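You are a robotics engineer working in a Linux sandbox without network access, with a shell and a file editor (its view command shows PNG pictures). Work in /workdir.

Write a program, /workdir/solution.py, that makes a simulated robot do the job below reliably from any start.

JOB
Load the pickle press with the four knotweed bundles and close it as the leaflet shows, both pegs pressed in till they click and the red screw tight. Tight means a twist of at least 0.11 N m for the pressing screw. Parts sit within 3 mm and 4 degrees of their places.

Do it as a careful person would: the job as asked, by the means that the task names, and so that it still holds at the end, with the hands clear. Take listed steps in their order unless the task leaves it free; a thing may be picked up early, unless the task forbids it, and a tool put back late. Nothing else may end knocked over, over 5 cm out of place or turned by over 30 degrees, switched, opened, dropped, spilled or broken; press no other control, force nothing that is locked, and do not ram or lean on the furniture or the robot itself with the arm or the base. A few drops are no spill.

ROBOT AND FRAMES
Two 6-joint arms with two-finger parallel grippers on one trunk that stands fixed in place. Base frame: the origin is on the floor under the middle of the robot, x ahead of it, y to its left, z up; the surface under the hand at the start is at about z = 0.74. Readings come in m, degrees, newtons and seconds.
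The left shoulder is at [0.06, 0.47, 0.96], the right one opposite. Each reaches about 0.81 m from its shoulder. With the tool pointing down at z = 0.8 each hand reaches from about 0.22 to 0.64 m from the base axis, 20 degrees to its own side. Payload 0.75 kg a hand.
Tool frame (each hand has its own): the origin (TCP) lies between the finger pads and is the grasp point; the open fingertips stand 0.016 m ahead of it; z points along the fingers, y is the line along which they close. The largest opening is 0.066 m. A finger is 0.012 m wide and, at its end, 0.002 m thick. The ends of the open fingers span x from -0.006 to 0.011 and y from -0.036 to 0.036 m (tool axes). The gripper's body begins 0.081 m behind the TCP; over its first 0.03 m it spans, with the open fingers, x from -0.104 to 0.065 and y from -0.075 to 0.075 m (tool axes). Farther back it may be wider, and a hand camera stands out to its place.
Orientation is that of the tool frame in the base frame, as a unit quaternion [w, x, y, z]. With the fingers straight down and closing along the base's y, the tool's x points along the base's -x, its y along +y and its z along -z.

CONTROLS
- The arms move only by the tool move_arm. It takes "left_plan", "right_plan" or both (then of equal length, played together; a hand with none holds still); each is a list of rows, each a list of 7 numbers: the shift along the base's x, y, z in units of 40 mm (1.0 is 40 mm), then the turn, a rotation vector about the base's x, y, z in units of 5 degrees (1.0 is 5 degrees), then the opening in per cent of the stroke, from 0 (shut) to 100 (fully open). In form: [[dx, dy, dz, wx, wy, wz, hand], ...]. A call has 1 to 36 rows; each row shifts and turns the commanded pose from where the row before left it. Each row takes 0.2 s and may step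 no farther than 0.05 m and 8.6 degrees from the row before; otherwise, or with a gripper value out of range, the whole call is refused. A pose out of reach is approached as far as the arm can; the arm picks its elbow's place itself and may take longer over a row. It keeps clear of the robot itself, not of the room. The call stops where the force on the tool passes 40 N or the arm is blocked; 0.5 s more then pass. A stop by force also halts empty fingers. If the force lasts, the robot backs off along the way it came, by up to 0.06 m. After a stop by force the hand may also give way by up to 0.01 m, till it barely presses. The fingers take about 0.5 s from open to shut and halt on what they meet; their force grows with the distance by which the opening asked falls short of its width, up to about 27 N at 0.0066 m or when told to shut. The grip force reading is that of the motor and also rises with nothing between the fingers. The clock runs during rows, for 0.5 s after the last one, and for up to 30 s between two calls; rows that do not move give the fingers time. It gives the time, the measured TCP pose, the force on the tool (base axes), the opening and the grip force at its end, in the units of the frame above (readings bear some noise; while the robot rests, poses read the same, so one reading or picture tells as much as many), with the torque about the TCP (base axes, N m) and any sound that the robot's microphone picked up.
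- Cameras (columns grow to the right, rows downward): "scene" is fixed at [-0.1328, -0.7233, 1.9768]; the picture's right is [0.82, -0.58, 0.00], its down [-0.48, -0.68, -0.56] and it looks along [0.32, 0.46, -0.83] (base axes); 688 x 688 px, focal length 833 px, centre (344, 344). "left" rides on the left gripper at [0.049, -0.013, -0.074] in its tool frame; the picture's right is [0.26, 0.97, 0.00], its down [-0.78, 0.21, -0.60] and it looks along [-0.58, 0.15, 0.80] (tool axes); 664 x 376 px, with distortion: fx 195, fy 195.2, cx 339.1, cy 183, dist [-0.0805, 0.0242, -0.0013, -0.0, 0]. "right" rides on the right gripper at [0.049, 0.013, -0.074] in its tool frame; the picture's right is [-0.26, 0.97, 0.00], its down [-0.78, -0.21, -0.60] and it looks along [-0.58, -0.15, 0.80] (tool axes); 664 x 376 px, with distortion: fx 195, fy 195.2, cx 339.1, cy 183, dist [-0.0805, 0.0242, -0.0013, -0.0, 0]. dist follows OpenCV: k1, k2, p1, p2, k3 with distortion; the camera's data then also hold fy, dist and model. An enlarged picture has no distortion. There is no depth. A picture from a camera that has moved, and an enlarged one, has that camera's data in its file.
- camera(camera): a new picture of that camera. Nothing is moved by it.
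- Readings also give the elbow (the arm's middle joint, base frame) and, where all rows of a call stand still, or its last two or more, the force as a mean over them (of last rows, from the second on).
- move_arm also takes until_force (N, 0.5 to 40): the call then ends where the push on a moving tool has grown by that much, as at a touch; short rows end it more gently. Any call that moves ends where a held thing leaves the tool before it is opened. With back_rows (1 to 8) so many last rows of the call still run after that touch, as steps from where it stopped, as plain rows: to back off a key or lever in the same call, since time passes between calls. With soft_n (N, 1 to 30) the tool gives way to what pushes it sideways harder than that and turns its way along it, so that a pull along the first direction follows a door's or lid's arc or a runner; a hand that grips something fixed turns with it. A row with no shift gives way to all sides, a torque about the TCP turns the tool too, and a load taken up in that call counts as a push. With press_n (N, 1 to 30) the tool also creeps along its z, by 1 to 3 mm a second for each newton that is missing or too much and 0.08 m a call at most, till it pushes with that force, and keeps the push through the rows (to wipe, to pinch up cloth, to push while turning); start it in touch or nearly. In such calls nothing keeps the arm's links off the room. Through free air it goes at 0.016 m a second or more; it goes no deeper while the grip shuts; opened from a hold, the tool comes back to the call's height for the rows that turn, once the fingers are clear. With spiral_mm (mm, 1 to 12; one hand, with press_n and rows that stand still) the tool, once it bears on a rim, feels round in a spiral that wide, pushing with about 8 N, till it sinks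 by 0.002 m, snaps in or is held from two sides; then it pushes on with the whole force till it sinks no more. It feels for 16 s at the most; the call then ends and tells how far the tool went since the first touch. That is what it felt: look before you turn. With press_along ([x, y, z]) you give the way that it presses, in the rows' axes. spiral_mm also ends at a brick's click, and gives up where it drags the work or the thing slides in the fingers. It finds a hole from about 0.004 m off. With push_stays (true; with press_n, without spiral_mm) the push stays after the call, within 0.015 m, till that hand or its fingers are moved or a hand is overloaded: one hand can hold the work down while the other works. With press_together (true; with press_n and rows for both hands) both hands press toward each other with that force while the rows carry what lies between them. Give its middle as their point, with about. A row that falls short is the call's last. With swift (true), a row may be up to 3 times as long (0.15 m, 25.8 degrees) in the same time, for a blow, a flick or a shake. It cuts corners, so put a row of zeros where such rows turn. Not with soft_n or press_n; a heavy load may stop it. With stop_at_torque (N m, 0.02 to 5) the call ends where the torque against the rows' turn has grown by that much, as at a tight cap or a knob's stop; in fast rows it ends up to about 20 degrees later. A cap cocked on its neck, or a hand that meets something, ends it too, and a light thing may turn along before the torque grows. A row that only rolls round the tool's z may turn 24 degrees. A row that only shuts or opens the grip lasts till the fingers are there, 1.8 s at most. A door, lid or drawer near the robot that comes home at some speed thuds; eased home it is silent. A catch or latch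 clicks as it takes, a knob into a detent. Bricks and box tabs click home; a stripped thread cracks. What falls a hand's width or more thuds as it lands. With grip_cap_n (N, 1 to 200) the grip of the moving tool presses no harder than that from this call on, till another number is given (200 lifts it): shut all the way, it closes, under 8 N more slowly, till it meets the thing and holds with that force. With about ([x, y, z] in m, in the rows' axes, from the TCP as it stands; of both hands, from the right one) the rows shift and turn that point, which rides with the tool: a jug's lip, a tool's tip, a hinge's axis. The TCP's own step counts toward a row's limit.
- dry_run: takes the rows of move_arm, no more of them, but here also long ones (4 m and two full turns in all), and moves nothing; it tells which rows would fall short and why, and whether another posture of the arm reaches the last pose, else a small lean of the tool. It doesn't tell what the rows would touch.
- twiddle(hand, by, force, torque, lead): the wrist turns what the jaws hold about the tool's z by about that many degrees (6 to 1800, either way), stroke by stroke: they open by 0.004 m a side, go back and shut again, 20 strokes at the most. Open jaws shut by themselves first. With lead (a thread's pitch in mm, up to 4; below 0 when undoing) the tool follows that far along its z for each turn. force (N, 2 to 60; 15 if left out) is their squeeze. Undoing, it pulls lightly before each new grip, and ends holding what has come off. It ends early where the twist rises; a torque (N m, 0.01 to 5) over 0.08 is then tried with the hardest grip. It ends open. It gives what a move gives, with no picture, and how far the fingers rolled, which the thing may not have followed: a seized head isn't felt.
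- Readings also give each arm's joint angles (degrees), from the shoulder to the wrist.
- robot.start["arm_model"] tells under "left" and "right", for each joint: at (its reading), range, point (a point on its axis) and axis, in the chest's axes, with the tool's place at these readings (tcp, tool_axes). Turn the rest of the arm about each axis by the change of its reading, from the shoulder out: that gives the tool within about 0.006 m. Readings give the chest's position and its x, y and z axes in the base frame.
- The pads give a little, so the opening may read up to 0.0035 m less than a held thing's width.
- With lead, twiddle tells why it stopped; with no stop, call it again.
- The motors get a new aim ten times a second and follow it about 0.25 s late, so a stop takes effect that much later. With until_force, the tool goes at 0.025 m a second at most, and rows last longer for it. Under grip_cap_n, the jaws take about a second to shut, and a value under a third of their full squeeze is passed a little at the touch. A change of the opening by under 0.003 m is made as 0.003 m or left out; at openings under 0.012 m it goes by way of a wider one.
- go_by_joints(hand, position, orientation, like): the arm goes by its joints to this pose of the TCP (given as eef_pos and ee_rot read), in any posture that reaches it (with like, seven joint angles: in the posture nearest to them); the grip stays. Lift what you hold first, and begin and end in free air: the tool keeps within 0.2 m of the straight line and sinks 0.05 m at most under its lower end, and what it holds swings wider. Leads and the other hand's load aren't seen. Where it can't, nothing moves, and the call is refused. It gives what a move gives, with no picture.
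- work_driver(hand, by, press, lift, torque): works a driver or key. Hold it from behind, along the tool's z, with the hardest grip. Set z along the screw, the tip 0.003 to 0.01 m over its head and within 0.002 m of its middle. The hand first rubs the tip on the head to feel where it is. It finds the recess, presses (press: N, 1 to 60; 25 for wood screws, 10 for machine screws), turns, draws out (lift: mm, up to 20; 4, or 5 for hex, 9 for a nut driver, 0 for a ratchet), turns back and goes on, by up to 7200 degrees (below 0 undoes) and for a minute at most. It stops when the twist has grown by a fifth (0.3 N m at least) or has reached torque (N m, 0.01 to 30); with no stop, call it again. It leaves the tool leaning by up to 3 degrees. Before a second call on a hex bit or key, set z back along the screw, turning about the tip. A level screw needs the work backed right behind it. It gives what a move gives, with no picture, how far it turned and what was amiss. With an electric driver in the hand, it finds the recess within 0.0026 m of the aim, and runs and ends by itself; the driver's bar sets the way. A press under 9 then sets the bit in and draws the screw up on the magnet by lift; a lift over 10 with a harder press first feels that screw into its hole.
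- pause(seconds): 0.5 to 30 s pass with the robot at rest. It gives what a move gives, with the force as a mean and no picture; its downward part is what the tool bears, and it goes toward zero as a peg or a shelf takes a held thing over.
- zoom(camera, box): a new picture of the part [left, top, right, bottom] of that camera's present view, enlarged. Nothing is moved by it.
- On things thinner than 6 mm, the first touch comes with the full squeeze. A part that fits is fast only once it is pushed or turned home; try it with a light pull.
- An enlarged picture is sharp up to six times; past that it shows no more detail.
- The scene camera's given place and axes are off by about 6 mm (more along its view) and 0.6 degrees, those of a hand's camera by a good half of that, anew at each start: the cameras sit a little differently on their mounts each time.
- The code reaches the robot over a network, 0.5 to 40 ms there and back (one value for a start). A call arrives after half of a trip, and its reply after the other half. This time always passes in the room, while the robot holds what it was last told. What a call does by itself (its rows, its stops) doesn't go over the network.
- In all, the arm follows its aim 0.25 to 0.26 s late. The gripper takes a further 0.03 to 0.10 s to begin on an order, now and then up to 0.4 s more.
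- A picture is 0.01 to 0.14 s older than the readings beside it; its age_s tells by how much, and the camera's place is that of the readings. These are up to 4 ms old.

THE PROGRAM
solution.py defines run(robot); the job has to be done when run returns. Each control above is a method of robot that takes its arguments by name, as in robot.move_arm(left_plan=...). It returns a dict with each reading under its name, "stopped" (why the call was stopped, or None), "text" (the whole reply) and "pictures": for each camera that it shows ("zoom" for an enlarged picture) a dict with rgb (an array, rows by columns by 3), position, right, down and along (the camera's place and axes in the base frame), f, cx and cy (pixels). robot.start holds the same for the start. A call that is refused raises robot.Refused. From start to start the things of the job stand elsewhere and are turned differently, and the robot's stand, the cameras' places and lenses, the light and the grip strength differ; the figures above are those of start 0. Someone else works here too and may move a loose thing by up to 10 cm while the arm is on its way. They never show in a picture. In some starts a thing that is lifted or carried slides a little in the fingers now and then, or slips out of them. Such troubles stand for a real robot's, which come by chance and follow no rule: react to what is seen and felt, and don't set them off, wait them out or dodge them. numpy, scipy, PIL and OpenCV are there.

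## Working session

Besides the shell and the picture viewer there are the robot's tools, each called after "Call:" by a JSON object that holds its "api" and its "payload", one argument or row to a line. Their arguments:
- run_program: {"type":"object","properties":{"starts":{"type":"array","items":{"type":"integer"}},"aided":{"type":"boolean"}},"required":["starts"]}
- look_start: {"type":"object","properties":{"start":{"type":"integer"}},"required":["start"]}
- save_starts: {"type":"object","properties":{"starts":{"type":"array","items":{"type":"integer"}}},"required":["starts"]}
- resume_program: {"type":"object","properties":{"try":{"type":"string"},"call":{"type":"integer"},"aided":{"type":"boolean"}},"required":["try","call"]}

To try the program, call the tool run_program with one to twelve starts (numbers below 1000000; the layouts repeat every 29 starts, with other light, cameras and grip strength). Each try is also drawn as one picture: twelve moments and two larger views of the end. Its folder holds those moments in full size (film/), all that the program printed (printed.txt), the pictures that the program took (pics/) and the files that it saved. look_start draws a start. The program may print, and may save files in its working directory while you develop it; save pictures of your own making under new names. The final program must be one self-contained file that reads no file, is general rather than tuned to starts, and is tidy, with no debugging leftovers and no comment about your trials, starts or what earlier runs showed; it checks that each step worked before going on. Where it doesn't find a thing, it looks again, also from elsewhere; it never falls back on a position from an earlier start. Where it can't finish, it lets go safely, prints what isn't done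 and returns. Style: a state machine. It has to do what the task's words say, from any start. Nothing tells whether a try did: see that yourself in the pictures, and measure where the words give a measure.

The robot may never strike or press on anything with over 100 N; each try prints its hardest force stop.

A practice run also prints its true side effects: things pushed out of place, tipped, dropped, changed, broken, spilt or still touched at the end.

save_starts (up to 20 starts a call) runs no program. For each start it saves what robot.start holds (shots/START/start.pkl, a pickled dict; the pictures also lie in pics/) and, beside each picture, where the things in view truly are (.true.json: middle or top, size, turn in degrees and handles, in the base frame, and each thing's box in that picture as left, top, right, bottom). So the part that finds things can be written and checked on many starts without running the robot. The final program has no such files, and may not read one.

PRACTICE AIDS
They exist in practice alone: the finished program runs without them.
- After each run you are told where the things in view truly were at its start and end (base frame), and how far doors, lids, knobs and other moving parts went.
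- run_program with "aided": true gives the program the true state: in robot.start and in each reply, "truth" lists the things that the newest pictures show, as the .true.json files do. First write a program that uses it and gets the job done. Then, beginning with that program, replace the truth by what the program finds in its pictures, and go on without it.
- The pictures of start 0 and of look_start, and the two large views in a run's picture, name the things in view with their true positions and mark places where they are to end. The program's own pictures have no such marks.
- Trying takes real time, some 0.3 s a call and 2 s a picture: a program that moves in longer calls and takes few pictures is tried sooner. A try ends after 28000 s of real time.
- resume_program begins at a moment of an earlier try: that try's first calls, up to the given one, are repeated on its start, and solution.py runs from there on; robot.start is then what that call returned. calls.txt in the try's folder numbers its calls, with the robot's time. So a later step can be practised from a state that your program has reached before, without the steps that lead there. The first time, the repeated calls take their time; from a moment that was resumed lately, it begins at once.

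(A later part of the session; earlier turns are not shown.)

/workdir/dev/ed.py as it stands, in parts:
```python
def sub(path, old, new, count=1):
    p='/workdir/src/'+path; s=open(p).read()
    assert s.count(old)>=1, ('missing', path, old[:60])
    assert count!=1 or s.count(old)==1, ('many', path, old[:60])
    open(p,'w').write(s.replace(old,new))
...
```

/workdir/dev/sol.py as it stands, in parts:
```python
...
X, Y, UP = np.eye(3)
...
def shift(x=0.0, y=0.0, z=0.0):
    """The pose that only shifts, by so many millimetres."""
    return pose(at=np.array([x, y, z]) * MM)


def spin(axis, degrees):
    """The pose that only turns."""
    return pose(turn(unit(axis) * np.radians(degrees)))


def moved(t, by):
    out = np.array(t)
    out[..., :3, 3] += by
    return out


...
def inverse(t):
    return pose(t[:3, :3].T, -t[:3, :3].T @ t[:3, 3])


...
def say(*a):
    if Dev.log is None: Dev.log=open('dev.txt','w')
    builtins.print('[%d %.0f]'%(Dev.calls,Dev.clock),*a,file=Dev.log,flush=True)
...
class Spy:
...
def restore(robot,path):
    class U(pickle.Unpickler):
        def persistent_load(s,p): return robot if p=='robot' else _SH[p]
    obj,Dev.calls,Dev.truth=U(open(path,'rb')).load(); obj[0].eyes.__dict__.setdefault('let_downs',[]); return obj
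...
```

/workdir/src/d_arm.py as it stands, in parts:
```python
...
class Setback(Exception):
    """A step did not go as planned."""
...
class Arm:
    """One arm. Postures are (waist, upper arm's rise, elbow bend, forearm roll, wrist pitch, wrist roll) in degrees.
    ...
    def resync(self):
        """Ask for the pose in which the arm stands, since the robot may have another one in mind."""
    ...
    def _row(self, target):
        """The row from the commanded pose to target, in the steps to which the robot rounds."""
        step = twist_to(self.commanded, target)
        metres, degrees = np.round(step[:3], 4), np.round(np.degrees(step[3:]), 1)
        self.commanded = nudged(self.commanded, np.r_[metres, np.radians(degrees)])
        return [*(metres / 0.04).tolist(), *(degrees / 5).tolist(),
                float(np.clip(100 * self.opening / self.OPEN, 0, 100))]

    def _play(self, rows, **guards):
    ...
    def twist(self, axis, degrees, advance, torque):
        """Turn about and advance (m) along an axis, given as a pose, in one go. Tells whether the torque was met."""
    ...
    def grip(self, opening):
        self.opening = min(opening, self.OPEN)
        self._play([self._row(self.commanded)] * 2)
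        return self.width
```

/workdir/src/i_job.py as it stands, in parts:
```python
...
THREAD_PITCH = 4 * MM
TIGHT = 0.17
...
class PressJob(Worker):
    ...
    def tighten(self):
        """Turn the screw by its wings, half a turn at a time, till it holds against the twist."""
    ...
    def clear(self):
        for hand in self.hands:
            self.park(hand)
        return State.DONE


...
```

Call:
{"api": "resume_program", "payload": {
  "try": "065_start111",
  "call": 845,
  "aided": true
}}

```text
start 111: the program ran to its end; ended at 1323 s after 122 calls; force stops 0; side effects: pickle screw is still touched; picture: runs/067_start111/film.png
truly, at the start (base frame, m): pickle press tub middle [0.513, 0.065, 0.773], turned 98.0 degrees; drain grid middle [0.46, 0.266, 0.761], turned 0.0 degrees; knotweed bundle middle [0.383, 0.424, 0.762], turned -4.0 degrees; knotweed bundle middle [0.433, 0.393, 0.762], turned -2.0 degrees; knotweed bundle middle [0.487, 0.389, 0.762], turned 1.0 degrees; knotweed bundle middle [0.345, 0.099, 0.754], turned 108.0 degrees; pressing plate middle [0.449, -0.15, 0.758], turned -1.0 degrees; pickle press lid middle [0.447, -0.27, 0.761], turned -1.0 degrees; locking peg middle [0.479, -0.428, 0.75], turned -65.0 degrees; locking peg middle [0.625, -0.356, 0.75], turned 118.0 degrees; pressing screw middle [0.533, -0.444, 0.753], turned -163.0 degrees; knotweed bundle board middle [0.46, 0.328, 0.744], turned -90.0 degrees; pickle press board middle [0.447, -0.254, 0.754], turned -91.0 degrees; pickle press leaflet middle [0.734, 0.029, 0.873], turned -93.0 degrees
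truly, at the end (base frame, m): pickle press tub middle [0.348, 0.039, 0.773], turned 90.0 degrees; drain grid middle [0.348, 0.038, 0.757], turned 90.0 degrees; knotweed bundle middle [0.347, 0.015, 0.762], turned -90.0 degrees; knotweed bundle middle [0.348, 0.061, 0.762], turned -90.0 degrees; knotweed bundle middle [0.348, -0.022, 0.762], turned 90.0 degrees; pressing plate middle [0.348, 0.038, 0.786], turned -90.0 degrees; pickle press lid middle [0.348, 0.039, 0.813], turned -90.0 degrees; locking peg middle [0.348, 0.135, 0.811], turned 156.0 degrees; locking peg middle [0.347, -0.057, 0.811], turned -66.0 degrees; pressing screw middle [0.348, 0.039, 0.821], turned 111.0 degrees; knotweed bundle board middle [0.46, 0.328, 0.744], turned -90.0 degrees; pickle press board middle [0.447, -0.254, 0.754], turned -91.0 degrees; pickle press leaflet middle [0.734, 0.029, 0.873], turned -93.0 degrees
```

```bash
cd /workdir; grep -E "TWIST|STEP" runs/067_start111/dev.txt | cut -c1-200; cat dev/x17.py
```

```text
[857 1184] TWIST False [-57.  40.  60.   2.  69. 104.] M [-0.09, -0.09, -0.03] F [-1.7, 2.8, 1.1]
[865 1204] TWIST False [-58.  39.  60.   2.  69. 102.] M [-0.3, -0.27, -0.02] F [-0.5, -0.1, 1.7]
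[873 1224] TWIST False [-57.  39.  59.   2.  69. 102.] M [-0.11, -0.22, 0.01] F [-3.1, 2.1, 0.1]
[881 1244] TWIST False [-58.  39.  60.   2.  69. 102.] M [-0.26, -0.26, 0.0] F [-2.6, 2.2, 1.3]
[889 1264] TWIST False [-57.  39.  60.   2.  68. 101.] M [-0.06, -0.15, -0.02] F [-0.5, 2.6, 0.0]
[897 1283] TWIST False [-58.  38.  60.   2.  68.  70.] M [-0.32, -0.33, -0.02] F [-2.6, 2.8, 0.0]
[899 1284] STEP 3.0 turned 2.8 M [-0.04, -0.16, 0.05] F [0.3, -1.2, 2.5] [('screw', 139.0, 0.822), ('s lid', -88.0, 0.814)] None
[901 1285] STEP 6.0 turned 5.5 M [0.01, -0.22, 0.03] F [1.3, -1.4, 4.0] [('screw', 136.0, 0.822), ('s lid', -88.0, 0.814)] None
[903 1286] STEP 9.0 turned 8.6 M [0.03, -0.2, 0.05] F [0.7, -2.2, 3.8] [('screw', 133.0, 0.822), ('s lid', -88.0, 0.814)] None
[905 1287] STEP 12.0 turned 11.3 M [-0.06, -0.2, 0.08] F [0.1, -2.2, 3.9] [('screw', 131.0, 0.822), ('s lid', -88.0, 0.814)] None
[907 1288] STEP 15.0 turned 14.0 M [-0.3, -0.09, 0.13] F [0.0, -0.4, 2.0] [('screw', 128.0, 0.822), ('s lid', -88.0, 0.814)] None
[909 1290] STEP 16.5 turned 15.6 M [-0.09, -0.14, 0.1] F [0.7, -0.2, 3.8] [('screw', 126.0, 0.822), ('s lid', -88.0, 0.814)] None
[911 1291] STEP 18.0 turned 16.9 M [-0.02, -0.23, 0.08] F [-0.5, -2.2, 3.6] [('screw', 125.0, 0.822), ('s lid', -88.0, 0.814)] None
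[913 1292] STEP 19.5 turned 18.6 M [-0.02, -0.17, 0.08] F [0.7, -2.3, 4.0] [('screw', 123.0, 0.822), ('s lid', -88.0, 0.814)] None
[915 1293] STEP 21.0 turned 19.9 M [-0.01, -0.17, 0.1] F [0.6, -1.2, 4.4] [('screw', 122.0, 0.822), ('s lid', -88.0, 0.814)] None
[917 1294] STEP 22.5 turned 21.5 M [0.01, -0.16, 0.15] F [1.7, -1.1, 4.1] [('screw', 120.0, 0.822), ('s lid', -88.0, 0.813)] None
[919 1295] STEP 24.0 turned 22.4 M [-0.31, -0.03, 0.21] F [-0.6, 0.7, 2.2] [('screw', 119.0, 0.822), ('s lid', -88.0, 0.813)] None
[921 1296] STEP 25.5 turned 23.9 M [0.16, 0.01, 0.15] F [2.0, -4.1, 5.5] [('screw', 118.0, 0.821), ('s lid', -88.0, 0.813)] None
[923 1298] STEP 27.0 turned 25.0 M [0.02, 0.15, 0.21] F [4.0, -5.2, 6.3] [('screw', 117.0, 0.821), ('s lid', -88.0, 0.813)] None
[925 1299] STEP 28.5 turned 26.5 M [0.14, 0.23, 0.26] F [3.1, -5.0, 6.9] [('screw', 115.0, 0.821), ('s lid', -88.0, 0.813)] None
[927 1300] STEP 30.0 turned 28.4 M [-0.05, -0.1, 0.2] F [-0.4, 0.3, 2.1] [('screw', 113.0, 0.822), ('s lid', -89.0, 0.814)] None
[929 1301] STEP 31.5 turned 29.5 M [-0.22, -0.03, 0.23] F [0.4, -0.4, 2.4] [('screw', 112.0, 0.821), ('s lid', -89.0, 0.814)] None
[931 1302] STEP 33.0 turned 31.0 M [-0.15, 0.05, 0.24] F [1.6, -3.6, 4.9] [('screw', 111.0, 0.821), ('s lid', -89.0, 0.813)] None
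[933 1304] STEP 34.5 turned 32.7 M [0.09, -0.05, 0.22] F [1.4, -1.8, 4.3] [('screw', 109.0, 0.821), ('s lid', -89.0, 0.813)] None
[935 1305] STEP 36.0 turned 34.2 M [-0.11, 0.05, 0.25] F [1.4, -2.2, 2.9] [('screw', 108.0, 0.821), ('s lid', -89.0, 0.813)] None
[937 1306] STEP 37.5 turned 35.4 M [-0.15, 0.08, 0.25] F [1.3, -2.4, 2.6] [('screw', 107.0, 0.821), ('s lid', -89.0, 0.813)] None
[939 1307] STEP 39.0 turned 35.5 M [-0.18, -0.02, 0.52] F [-0.4, -0.4, 2.3] [('screw', 106.0, 0.821), ('s lid', -89.0, 0.813)] None
[941 1308] STEP 40.5 turned 37.8 M [-0.17, 0.05, 0.42] F [-0.6, -0.5, 2.0] [('screw', 104.0, 0.821), ('s lid', -91.0, 0.814)] None
[943 1309] STEP 42.0 turned 37.9 M [-0.18, 0.07, 0.57] F [0.5, -0.2, 1.7] [('screw', 104.0, 0.821), ('s lid', -91.0, 0.814)] None
[945 1310] STEP 41.0 turned 38.1 M [0.12, -0.07, 0.44] F [1.6, -1.6, 3.7] [('screw', 104.0, 0.821), ('s lid', -91.0, 0.813)] None
[947 1312] STEP 40.0 turned 38.1 M [0.0, 0.04, 0.32] F [1.1, -2.5, 3.8] [('screw', 104.0, 0.821), ('s lid', -91.0, 0.813)] None
[949 1313] STEP 39.0 turned 38.0 M [-0.18, 0.07, 0.15] F [-1.5, 1.8, 1.4] [('screw', 104.0, 0.821), ('s lid', -91.0, 0.813)] None
[951 1314] STEP 38.0 turned 38.0 M [0.08, 0.01, 0.0] F [0.0, -0.8, 2.2] [('screw', 104.0, 0.821), ('s lid', -91.0, 0.813)] None
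[953 1315] STEP 37.0 turned 37.9 M [0.02, 0.03, -0.13] F [-0.1, 0.3, 3.0] [('screw', 104.0, 0.821), ('s lid', -91.0, 0.813)] None
[955 1316] STEP 36.0 turned 37.2 M [0.04, 0.01, -0.12] F [0.4, 1.1, 1.9] [('screw', 105.0, 0.821), ('s lid', -90.0, 0.813)] None
[957 1317] STEP 35.0 turned 36.4 M [0.15, 0.1, -0.22] F [2.4, -3.8, 4.1] [('screw', 106.0, 0.821), ('s lid', -90.0, 0.813)] None
[959 1318] STEP 34.0 turned 35.5 M [0.01, 0.04, -0.21] F [-0.1, 1.2, 2.6] [('screw', 107.0, 0.821), ('s lid', -90.0, 0.813)] None
[961 1320] STEP 33.0 turned 34.3 M [0.15, 0.11, -0.19] F [2.1, -1.9, 3.8] [('screw', 108.0, 0.821), ('s lid', -90.0, 0.813)] None
[963 1321] STEP 32.0 turned 33.9 M [0.07, 0.04, -0.22] F [0.4, 1.6, 2.4] [('screw', 108.0, 0.821), ('s lid', -90.0, 0.813)] None
[965 1322] STEP 31.0 turned 32.7 M [0.08, 0.06, -0.21] F [-0.2, 0.6, 0.9] [('screw', 110.0, 0.821), ('s lid', -90.0, 0.813)] None
[967 1323] STEP 30.0 turned 31.8 M [0.11, 0.07, -0.2] F [1.2, 1.1, 2.7] [('screw', 111.0, 0.821), ('s lid', -90.0, 0.813)] None
import glob
def yaws(robot,side):
    r=robot.camera(camera=side); d={t['name']:t for t in r['truth']}
    return [(n[-5:],d[n]['yaw'],d[n]['centre'][2]) for n in ('pressing screw','pickle press lid') if n in d]
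def run(robot):
    robot=Spy(robot); job,first=restore(robot,glob.glob('/workdir/runs/065_start111/ck_TIGHTEN*')[0])
    old=Arm.twist; n=[0]
    def twist(arm,axis,degrees,advance,torque):
        n[0]+=1
        if n[0]<6: return old(arm,axis,degrees,advance,torque)
        old(arm,axis,150,advance-.0003,torque)
        axis=arm.commanded@shift(x=2.6); start=inverse(axis)@arm.commanded; q0=arm.posture[5]
        def step(deg):
            arm._play([arm._row(axis@moved(spin(UP,deg),(2*MM+THREAD_PITCH*deg/360)*UP)@start)]+[arm._row(arm.commanded)]*2)
            m=arm.reply[arm.side+'_moment']
            say('STEP %.1f turned %.1f'%(deg,arm.posture[5]-q0),'M',m,'F',arm.reply[arm.side+'_ft_force'],yaws(robot,arm.side),arm.reply.get('heard'))
            return m[2]
        deg=0
        while deg<60:
            deg+=3 if deg<15 else 1.5
            if step(deg)>.55: break
        for k in range(12):
            deg-=1; step(deg)
        raise SystemExit
    Arm.twist=twist
    try: job.tighten()
    except SystemExit: pass
```

```bash
cd /workdir; grep -n "def tighten" -A75 src/i_job.py; grep -n "def twist" -A50 src/d_arm.py
```

```text
590:    def tighten(self):
591-        """Turn the screw by its wings, half a turn at a time, till it holds against the twist."""
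592-        tub, screw = self.tub, self.screw
593-        options = [(strain(hand, self.screw_axis() @ grasp.tool, 50), hand, grasp.tool) for hand in self.hands
594-                   for grasp in WING_GRASPS
595-                   if -166 < hand.arm.postures(hand.as_read(self.screw_axis() @ grasp.tool))[5] < 16]
596-        if not options:
597-            raise Setback("no hand reaches the screw from above")
598-        _, hand, wings = min(options, key=lambda option: option[0])
599-        arm = hand.arm
600-        self.park(self.other(hand))
601-        self.retreat(hand)
602-        arm.grip(Arm.OPEN)
603-        self.face(hand, tub, raised(self.screw_axis() @ wings, 50))
604-        self.look(hand, tub)
605-        self.travel(hand, raised(self.screw_axis() @ wings, 42))
606-        self.look(hand, tub)
607-        self.map.loosen(screw, spread((0.3, 0.3, 1), (0.5, 0.5, 3)))
608-        if not self.eyes.observe(hand, screw):
609-            raise Setback("the screw is not to be made out")
610-        self.settle(hand, raised(self.screw_axis() @ wings, 36), raised(self.screw_axis() @ wings, 21))
611-        push = 2 * MM
612-        for _ in range(14):
613-            self.line(hand, self.screw_axis() @ wings)
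614-            if abs(arm.grip(0) - 55.5 * MM) > 3 * MM:
615-                arm.grip(Arm.OPEN)
616-                raise Setback("the fingers did not close on the screw's wings")
617-            start, before = arm.posture[5], tub.pose
618-            held = inverse(hand.pose) @ screw.pose
619-            degrees = min(180, 140 - start)
620-            tight = arm.twist(arm.commanded @ shift(x=2.6), degrees, THREAD_PITCH * degrees / 360 + push, TIGHT)
621-            at = hand.pose @ held
622-            arm.grip(Arm.OPEN)
623-            self.map.loosen(tub, spread((2, 2, 0), (0, 0, 5)))
624-            self.look(hand, tub)
625-            along = (yaw_of(before) - yaw_of(tub.pose) + 180) % 360 - 180
626-            sunk = THREAD_PITCH * (arm.posture[5] - start - along) / 360
627-            screw.local = moved(spin(UP, yaw_of(inverse(tub.pose) @ at)), (screw.local[2, 3] - sunk) * UP)
628-            self.map.loosen(screw, spread((0.3, 0.3, 1), (0.5, 0.5, 2)))
629-            self.eyes.observe(hand, screw)
630-            if tight and screw.local[2, 3] < SCREW_SEAT.at[2, 3] - 7 * MM:
631-                self.line(hand, raised(hand.pose, 45))
632-                return State.CLEAR
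633-            push = min(push + 4 * MM * (along > 5), 10 * MM)
634-            wings = wings if arm.posture[5] < 16 else spin(UP, 180) @ wings
635-            self.check(hand, arm.follow([arm.postures(hand.as_read(raised(self.screw_axis() @ wings, 3)))]))
636-        raise Setback("the screw does not get tight")
637-
638-    def clear(self):
639-        for hand in self.hands:
640-            self.park(hand)
641-        return State.DONE
642-
643-
644-def run(robot):
645-    PressJob(robot).run()
183:    def twist(self, axis, degrees, advance, torque):
184-        """Turn about and advance (m) along an axis, given as a pose, in one go. Tells whether the torque was met."""
185-        start = inverse(axis) @ self.commanded
186-        shares = np.linspace(0, 1, int(np.ceil(degrees / 5)) + 1)[1:]
187-        self._play([self._row(axis @ moved(spin(UP, share * degrees), share * advance * UP) @ start)
188-                    for share in shares], stop_at_torque=torque)
189-        self.resync()
190-        if self.trouble and "torque" not in self.trouble:
191-            raise Setback(f"the {self.side} arm was held back: {self.trouble}")
192-        return bool(self.trouble)
193-
194-    def lag(self):
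195-        """How far the tool is held back from the pose last asked for."""
196-        return self.poses(self.goal)[:3, 3] - self.tool[:3, 3]
197-
198-    def grip(self, opening):
199-        self.opening = min(opening, self.OPEN)
200-        self._play([self._row(self.commanded)] * 2)
201-        return self.width
```

```bash
cd /workdir; cat src/d_arm.py; grep -n "TIGHT" src/*.py
```

```text
# ---------------------------------------------------------------- arms

class Setback(Exception):
    """A step did not go as planned."""


class Slide(Setback):
    """A held thing has moved in the fingers, so that its way has to be planned anew."""


class Arm:
    """One arm. Postures are (waist, upper arm's rise, elbow bend, forearm roll, wrist pitch, wrist roll) in degrees.

    All poses here are in terms of the arm's readings. Its joints are soft and stick, so each is aimed past its
    goal by what it sags and by the band of its friction, on the side towards which it moves.
    """

    UPPER_ARM, FOREARM, HAND = 0.3059, 0.300, 0.1997
    OPEN = 0.066
    LOWEST = np.array([-170, 14, 22, -165, 14, -170])
    HIGHEST = np.array([170, 170, 158, 165, 120, 170])
    BANDS = np.array([0.15, 0.65, 0.35, 0.15, 0.2, 0.2])
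    LEAST_TRAVEL = np.array([0.35, 0.5, 0.5, 0.5, 0.5, 0.5])
    STIFFNESS = np.radians([103, 270, 225, 43, 115, 10])  # N m for each degree that a joint trails its aim
    WEIGHTS = np.array([6.5, 2.5, 2.5])  # N, as if borne at the elbow, the wrist and the TCP

    def __init__(self, robot, side):
        self.robot, self.side = robot, side
        self.shoulder = np.add(robot.start["chest position"], robot.start["arm_model"][side]["point"][1])
        self.trim, self.heard = np.zeros(6), ""
        self.note(robot.start)
        self.opening, self.trouble = self.width, None
        self.resync()

    def postures(self, poses):
        """Postures for tool poses; not a number where a pose is out of reach."""
        across, along = poses[..., :3, 0], poses[..., :3, 2]
        wrist = poses[..., :3, 3] - self.HAND * along - self.shoulder
        reach, upper, fore = norm(wrist), self.UPPER_ARM, self.FOREARM
        with np.errstate(invalid="ignore"):
            rise = np.arcsin(wrist[..., 2] / reach)
            up = rise + np.arccos((reach ** 2 + upper ** 2 - fore ** 2) / (2 * reach * upper))
            down = rise - np.arccos((reach ** 2 + fore ** 2 - upper ** 2) / (2 * reach * fore))
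        waist = np.arctan2(wrist[..., 1], wrist[..., 0])
        ahead, left, above = self._forearm_axes(waist, down)
        roll = np.arctan2((along * left).sum(-1), -(along * above).sum(-1))
        pitch = np.arccos(np.clip((along * ahead).sum(-1), -1, 1))
        hinge = np.cos(roll)[..., None] * left + np.sin(roll)[..., None] * above
        twist = np.arctan2((across * hinge).sum(-1), -(across * np.cross(along, hinge)).sum(-1))
        return np.degrees(np.stack([waist, up, up - down, roll, pitch, twist], -1))

    @staticmethod
    def _forearm_axes(waist, rise):
        ahead = np.stack([np.cos(rise) * np.cos(waist), np.cos(rise) * np.sin(waist), np.sin(rise)], -1)
        left = np.stack([-np.sin(waist), np.cos(waist), 0 * waist], -1)
        return ahead, left, np.cross(ahead, left)

    def joints(self, postures):
        """Places of the elbow and the wrist."""
        waist, up, bend = np.moveaxis(np.radians(postures)[..., :3], -1, 0)
        elbow = self.shoulder + self.UPPER_ARM * self._forearm_axes(waist, up)[0]
        return elbow, elbow + self.FOREARM * self._forearm_axes(waist, up - bend)[0]

    def poses(self, postures):
        waist, up, bend, roll, pitch, twist = np.moveaxis(np.radians(postures), -1, 0)
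        ahead, left, above = self._forearm_axes(waist, up - bend)
        roll, pitch, twist = roll[..., None], pitch[..., None], twist[..., None]
        hinge = np.cos(roll) * left + np.sin(roll) * above
        along = np.cos(pitch) * ahead + np.sin(pitch) * np.cross(hinge, ahead)
        across = np.sin(twist) * hinge - np.cos(twist) * np.cross(along, hinge)
        out = np.zeros(np.shape(waist) + (4, 4))
        out[..., :3, :] = np.stack([across, np.cross(along, across), along,
                                    self.joints(postures)[1] + self.HAND * along], -1)
        out[..., 3, 3] = 1
        return out

    def slack(self, postures):
        """Degrees left to the nearest joint limit; negative where a posture is not to be had."""
        return np.nan_to_num(np.minimum(postures - self.LOWEST, self.HIGHEST - postures).min(-1), nan=-99)

    def note(self, reply):
        w, x, y, z = reply[self.side + "_ee_rot"]
        self.tool = pose(Rotation.from_quat([x, y, z, w]).as_matrix(), reply[self.side + "_eef_pos"])
        self.posture = self.postures(self.tool)
        self.width = reply[self.side + "_width"]
        self.heard += str(reply.get("heard") or "")
        self.reply = reply

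    def _aim_for(self, posture):
        nearby = posture + 0.1 * np.eye(7, 6)
        energy = self.WEIGHTS @ np.array([*self.joints(nearby), self.poses(nearby)[:, :3, 3]])[..., 2]
        sag = (energy[:6] - energy[6]) / np.radians(0.1) / self.STIFFNESS
        return posture + sag + self.trim + self.sides * self.BANDS

    def resync(self):
        """Ask for the pose in which the arm stands, since the robot may have another one in mind."""
        self.commanded, self.aim, self.goal, self.sides = self.tool, self.posture, self.posture, np.zeros(6)
        aim = self._aim_for(self.goal)
        asked = self.poses(aim)
        with suppress(self.robot.Refused):
            self.note(self.robot.go_by_joints(
                hand=self.side, position=asked[:3, 3].tolist(), like=self.reply[self.side + "_joint angles"],
                orientation=np.roll(Rotation.from_matrix(asked[:3, :3]).as_quat(), 1).tolist()))
            self.commanded, self.aim = asked, aim

    def _row(self, target):
        """The row from the commanded pose to target, in the steps to which the robot rounds."""
        step = twist_to(self.commanded, target)
        metres, degrees = np.round(step[:3], 4), np.round(np.degrees(step[3:]), 1)
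        self.commanded = nudged(self.commanded, np.r_[metres, np.radians(degrees)])
        return [*(metres / 0.04).tolist(), *(degrees / 5).tolist(),
                float(np.clip(100 * self.opening / self.OPEN, 0, 100))]

    def _play(self, rows, **guards):
        for first in range(0, len(rows), 36):
            self.note(self.robot.move_arm(**{self.side + "_plan": rows[first:first + 36]}, **guards))
            self.trouble = self.reply["stopped"] or ("out of reach" if "out of reach" in self.reply["text"] else None)
            if self.trouble or "press_n" in guards:
                self.resync()
            if self.trouble:
                return False
        return True

    def follow(self, path, pace=0.03, **guards):
        """Go through postures, at most pace metres a row. Tells whether it got through unstopped."""
        aims = [self.aim]
        for posture in path:
            self.sides = np.where(abs(posture - self.goal) > 0.03, np.sign(posture - self.goal), self.sides)
            self.goal = np.array(posture)
            aim = self._aim_for(self.goal)
            between = self.poses(np.linspace(aims[-1], aim, 9))
            distance, angle = 8 * np.max([gap(a, b) for a, b in zip(between, between[1:])], axis=0)
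            count = int(max(distance / pace, angle / 6, abs(aim - aims[-1]).max() / 8)) + 1
            aims += list(np.linspace(aims[-1], aim, count + 1)[1:])
        self.aim = aims[-1]
        return self._play([self._row(target) for target in self.poses(np.array(aims[1:]))], **guards)

    def straight(self, start, target, step=0.015):
        """Postures along a straight line, slowing down towards its end."""
        distance, angle = gap(start, target)
        count = int(max(distance / step, angle / 4)) + 1
        shares = np.r_[np.arange(1, count), count - np.array([0.5, 0.2, 0.05, 0, 0])] / count
        path = self.postures(np.array([blend(start, target, share) for share in shares]))
        if self.slack(path).min() < -5:
            raise Setback(f"the {self.side} arm cannot follow the way")
        return list(path)

    def line(self, target, **guards):
        return self.follow(self.straight(self.poses(self.goal), target), **guards)

    def stroke(self, start, target, **guards):
        """Go to start and from there straight to target, with every joint freed from where it stuck."""
        way = self.postures(start) - self.postures(target)
        wind_up = np.where(way < -0.05, -1, 1) * np.maximum(self.LEAST_TRAVEL - abs(way), 0)
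        lead_in = self.straight(self.poses(self.goal), start)[:-5] + [self.postures(start) + wind_up] * 2
        return self.follow(lead_in + self.straight(start, target), **guards)

    def settle(self, start, target, within=0.7 * MM, tries=5):
        """Repeat a stroke through free air, trimming its aim till the readings agree with the target."""
        for attempt in range(tries):
            if not self.stroke(start, target):
                return False
            if norm(self.lag()) > 9 * MM:
                self.trouble = "something is in its way"
                return False
            if norm(self.lag() * [1, 1, 0.5]) < within and gap(self.tool, target)[1] < 1:
                break
            self.trim = np.clip(self.trim + (self.goal - self.posture) * (0.6 if attempt else 0.8), -1.2, 1.2)
        return True

    def push(self, at, forces):
        """Bear on what the tool touches at a pose with some forces (N) in turn."""
        posture = self.postures(at)
        levers = (self.poses(posture + 0.1 * np.eye(6))[:, :3, 3] - at[:3, 3]) / np.radians(0.1)
        return self.follow(np.repeat(posture + forces @ levers.T / self.STIFFNESS, 2, 0))

    def feel(self, way, force, radius):
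        """Press along a way, feeling round in a spiral (radius in mm) for a place to sink in."""
        self._play([self._row(self.commanded)] * 2, press_n=force, spiral_mm=radius, press_along=way.tolist())

    def twist(self, axis, degrees, advance, torque):
        """Turn about and advance (m) along an axis, given as a pose, in one go. Tells whether the torque was met."""
        start = inverse(axis) @ self.commanded
        shares = np.linspace(0, 1, int(np.ceil(degrees / 5)) + 1)[1:]
        self._play([self._row(axis @ moved(spin(UP, share * degrees), share * advance * UP) @ start)
                    for share in shares], stop_at_torque=torque)
        self.resync()
        if self.trouble and "torque" not in self.trouble:
            raise Setback(f"the {self.side} arm was held back: {self.trouble}")
        return bool(self.trouble)

    def lag(self):
        """How far the tool is held back from the pose last asked for."""
        return self.poses(self.goal)[:3, 3] - self.tool[:3, 3]

    def grip(self, opening):
        self.opening = min(opening, self.OPEN)
        self._play([self._row(self.commanded)] * 2)
        return self.width
src/i_job.py:35:TIGHT = 0.17
src/i_job.py:47:    TIGHTEN = "tighten the screw"
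src/i_job.py:79:            State.PEGS: self.fit_peg, State.SCREW: self.fit_screw, State.TIGHTEN: self.tighten,
src/i_job.py:109:        return state in (State.SCREW, State.TIGHTEN) and np.isinf(self.turning_efforts(self.tub.pose[None], 0)[0])
src/i_job.py:585:        return State.TIGHTEN
src/i_job.py:620:            tight = arm.twist(arm.commanded @ shift(x=2.6), degrees, THREAD_PITCH * degrees / 360 + push, TIGHT)
```

```bash
cd /workdir; cp -r src dev/src_v10; sed -n 25,40p src/i_job.py; cat > dev/e22.py <<'EOF'
from ed import *
sub('d_arm.py', '''    def lag(self):
''', '''    def snug(self, axis, advance, torque):
        """Turn on in small steps, resting after each. Tells whether the arm came to rest against the torque."""
        start = inverse(axis) @ self.commanded
        for degrees in np.arange(3, 29, 1.5):
            step = self._row(axis @ moved(spin(UP, degrees), advance * UP) @ start)
            if not self._play([step, self._row(self.commanded), self._row(self.commanded)]):
                raise Setback(f"the {self.side} arm was held back: {self.trouble}")
            if -axis[:3, 2] @ self.reply[self.side + "_moment"] > torque:
                return True
        return False

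    def lag(self):
''')
sub('i_job.py', 'TIGHT = 0.17\n', 'NEARLY_TIGHT, TIGHT = 0.17, 0.24  # N m; well over what is asked, since the readings hold the wrist\'s friction\n')
sub('i_job.py', '''            tight = arm.twist(arm.commanded @ shift(x=2.6), degrees, THREAD_PITCH * degrees / 360 + push, TIGHT)
            at = hand.pose @ held
            arm.grip(Arm.OPEN)
''', '''            tight = (arm.twist(arm.commanded @ shift(x=2.6), degrees, THREAD_PITCH * degrees / 360 + push, NEARLY_TIGHT)
                     and arm.snug(arm.commanded @ shift(x=2.6), push, TIGHT))
            at = hand.pose @ held
            arm.grip(Arm.OPEN)
            if tight:
                arm.resync()
''')
EOF
cd dev; python3 e22.py; cd ..; cat > dev/x18.py <<'EOF'
import glob
def yaws(robot,side):
    r=robot.camera(camera=side); d={t['name']:t for t in r['truth']}
    return [(n[-5:],d[n]['yaw'],d[n]['centre'][2]) for n in ('pressing screw','pickle press lid') if n in d]
def run(robot):
    robot=Spy(robot); job,first=restore(robot,glob.glob('/workdir/runs/065_start111/ck_TIGHTEN*')[0])
    old=Arm.snug
    def snug(arm,*a):
        say('SNUG before',arm.posture[5],arm.reply[arm.side+'_moment'],yaws(robot,arm.side))
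        r=old(arm,*a)
        say('SNUG after',r,arm.posture[5],arm.reply[arm.side+'_moment'],yaws(robot,arm.side))
        return r
    Arm.snug=snug
    say(job.tighten()); say('SNUG end',yaws(robot,'left'),yaws(robot,'right')); job.clear()
EOF
python3 dev/build.py dev/x18.py; awk 'length>120' src/*.py
```

```text
GRID_SEAT = Seat(0, 4, 62, drops=(3,))
BUNDLE_SEATS = ([Seat(60 * side, 21.7, 58, drops=(11,), rolls=(-6, 6, 0), aside=-2.7 * side) for side in (1, -1)]
                + [Seat(23 * side, 21.7, 58, drops=(18, 21), tipping=20) for side in (1, -1)])
PLATE_SEAT = Seat(0, 35.4, 31, drops=(3,))
RIM_SEAT = Seat(0, 60.5, 5.5)
PEG_SEATS = [Seat(x, 78, 15.8, ALL_ROUND) for x in (LUG, -LUG)]
SCREW_SEAT = Seat(0, 108.5, 17.6, ALL_ROUND)
WING_GRASPS = [Grasp((0, 0, 0.6), 7, 56, 66, yaw) for yaw in (90, -90)]
COVERS = (GRID, PLATE, LID)
THREAD_PITCH = 4 * MM
TIGHT = 0.17


class State(Enum):
    SURVEY = "find the parts"
    TUB = "stand the tub within easy reach"
```

Call:
{"api": "resume_program", "payload": {
  "try": "065_start111",
  "call": 845,
  "aided": true
}}

```text
start 111: the program ran to its end; ended at 1309 s after 71 calls; force stops 0; side effects: none; picture: runs/068_start111/film.png
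truly, at the start (base frame, m): pickle press tub middle [0.513, 0.065, 0.773], turned 98.0 degrees; drain grid middle [0.46, 0.266, 0.761], turned 0.0 degrees; knotweed bundle middle [0.383, 0.424, 0.762], turned -4.0 degrees; knotweed bundle middle [0.433, 0.393, 0.762], turned -2.0 degrees; knotweed bundle middle [0.487, 0.389, 0.762], turned 1.0 degrees; knotweed bundle middle [0.345, 0.099, 0.754], turned 108.0 degrees; pressing plate middle [0.449, -0.15, 0.758], turned -1.0 degrees; pickle press lid middle [0.447, -0.27, 0.761], turned -1.0 degrees; locking peg middle [0.479, -0.428, 0.75], turned -65.0 degrees; locking peg middle [0.625, -0.356, 0.75], turned 118.0 degrees; pressing screw middle [0.533, -0.444, 0.753], turned -163.0 degrees; knotweed bundle board middle [0.46, 0.328, 0.744], turned -90.0 degrees; pickle press board middle [0.447, -0.254, 0.754], turned -91.0 degrees; pickle press leaflet middle [0.734, 0.029, 0.873], turned -93.0 degrees
truly, at the end (base frame, m): pickle press tub middle [0.351, 0.038, 0.773], turned 89.0 degrees; drain grid middle [0.351, 0.038, 0.757], turned 89.0 degrees; knotweed bundle middle [0.35, 0.015, 0.762], turned -90.0 degrees; knotweed bundle middle [0.351, 0.061, 0.762], turned -90.0 degrees; knotweed bundle middle [0.35, -0.021, 0.762], turned 89.0 degrees; pressing plate middle [0.351, 0.038, 0.786], turned -91.0 degrees; pickle press lid middle [0.351, 0.038, 0.813], turned -91.0 degrees; locking peg middle [0.352, 0.134, 0.811], turned 156.0 degrees; locking peg middle [0.349, -0.057, 0.811], turned -66.0 degrees; pressing screw middle [0.351, 0.038, 0.821], turned 104.0 degrees; pickle press board middle [0.447, -0.254, 0.754], turned -91.0 degrees
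```

```bash
cd /workdir; grep -E "SNUG" runs/068_start111/dev.txt | cut -c1-250; cat dev/fin.py; ls runs/068_start111 runs/054_start3
```

```text
[901 1293] SNUG before 99.73274733482283 [-0.23, -0.17, 0.0] [('screw', 112.0, 0.822), ('s lid', -88.0, 0.814)]
[908 1300] SNUG after True 107.94248773244247 [-0.59, -0.1, 0.25] [('screw', 104.0, 0.822), ('s lid', -91.0, 0.814)]
[915 1305] SNUG end [('screw', 104.0, 0.821), ('s lid', -91.0, 0.813)] [('screw', 104.0, 0.821), ('s lid', -91.0, 0.813)]
import re,glob,sys,numpy as np
for pre in sys.argv[1:]:
  for d in sorted(glob.glob(f'/workdir/runs/{pre}_start*')):
    L=[l for l in open(d+'/dev.txt') if ' ALL ' in l or 'FINAL' in l]
    last=[l for l in L if l.count('B(')==4]
    if not last: continue
    def errs(l):
        B=np.array(sorted((float(a),float(b)) for a,b in re.findall(r'B\((\S+) (\S+)',l))); return B-[[-60,0],[-23,0],[23,0],[60,0]]
    E=np.mean([errs(l) for l in last[-2:]],0); g=re.search(r'G\((\S+) (\S+)',last[-1]).groups()
    print(d[-11:].replace('_start','/').strip('s/'),'max %.1f'%np.linalg.norm(E,axis=1).max(),' '.join('(%.1f %.1f)'%tuple(e) for e in E),'G',*g)
runs/054_start3:
calls.txt
film
film.png
pics
printed.txt
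solution.py

runs/068_start111:
calls.txt
dev.txt
film
film.png
o
pics
printed.txt
solution.py
v
```

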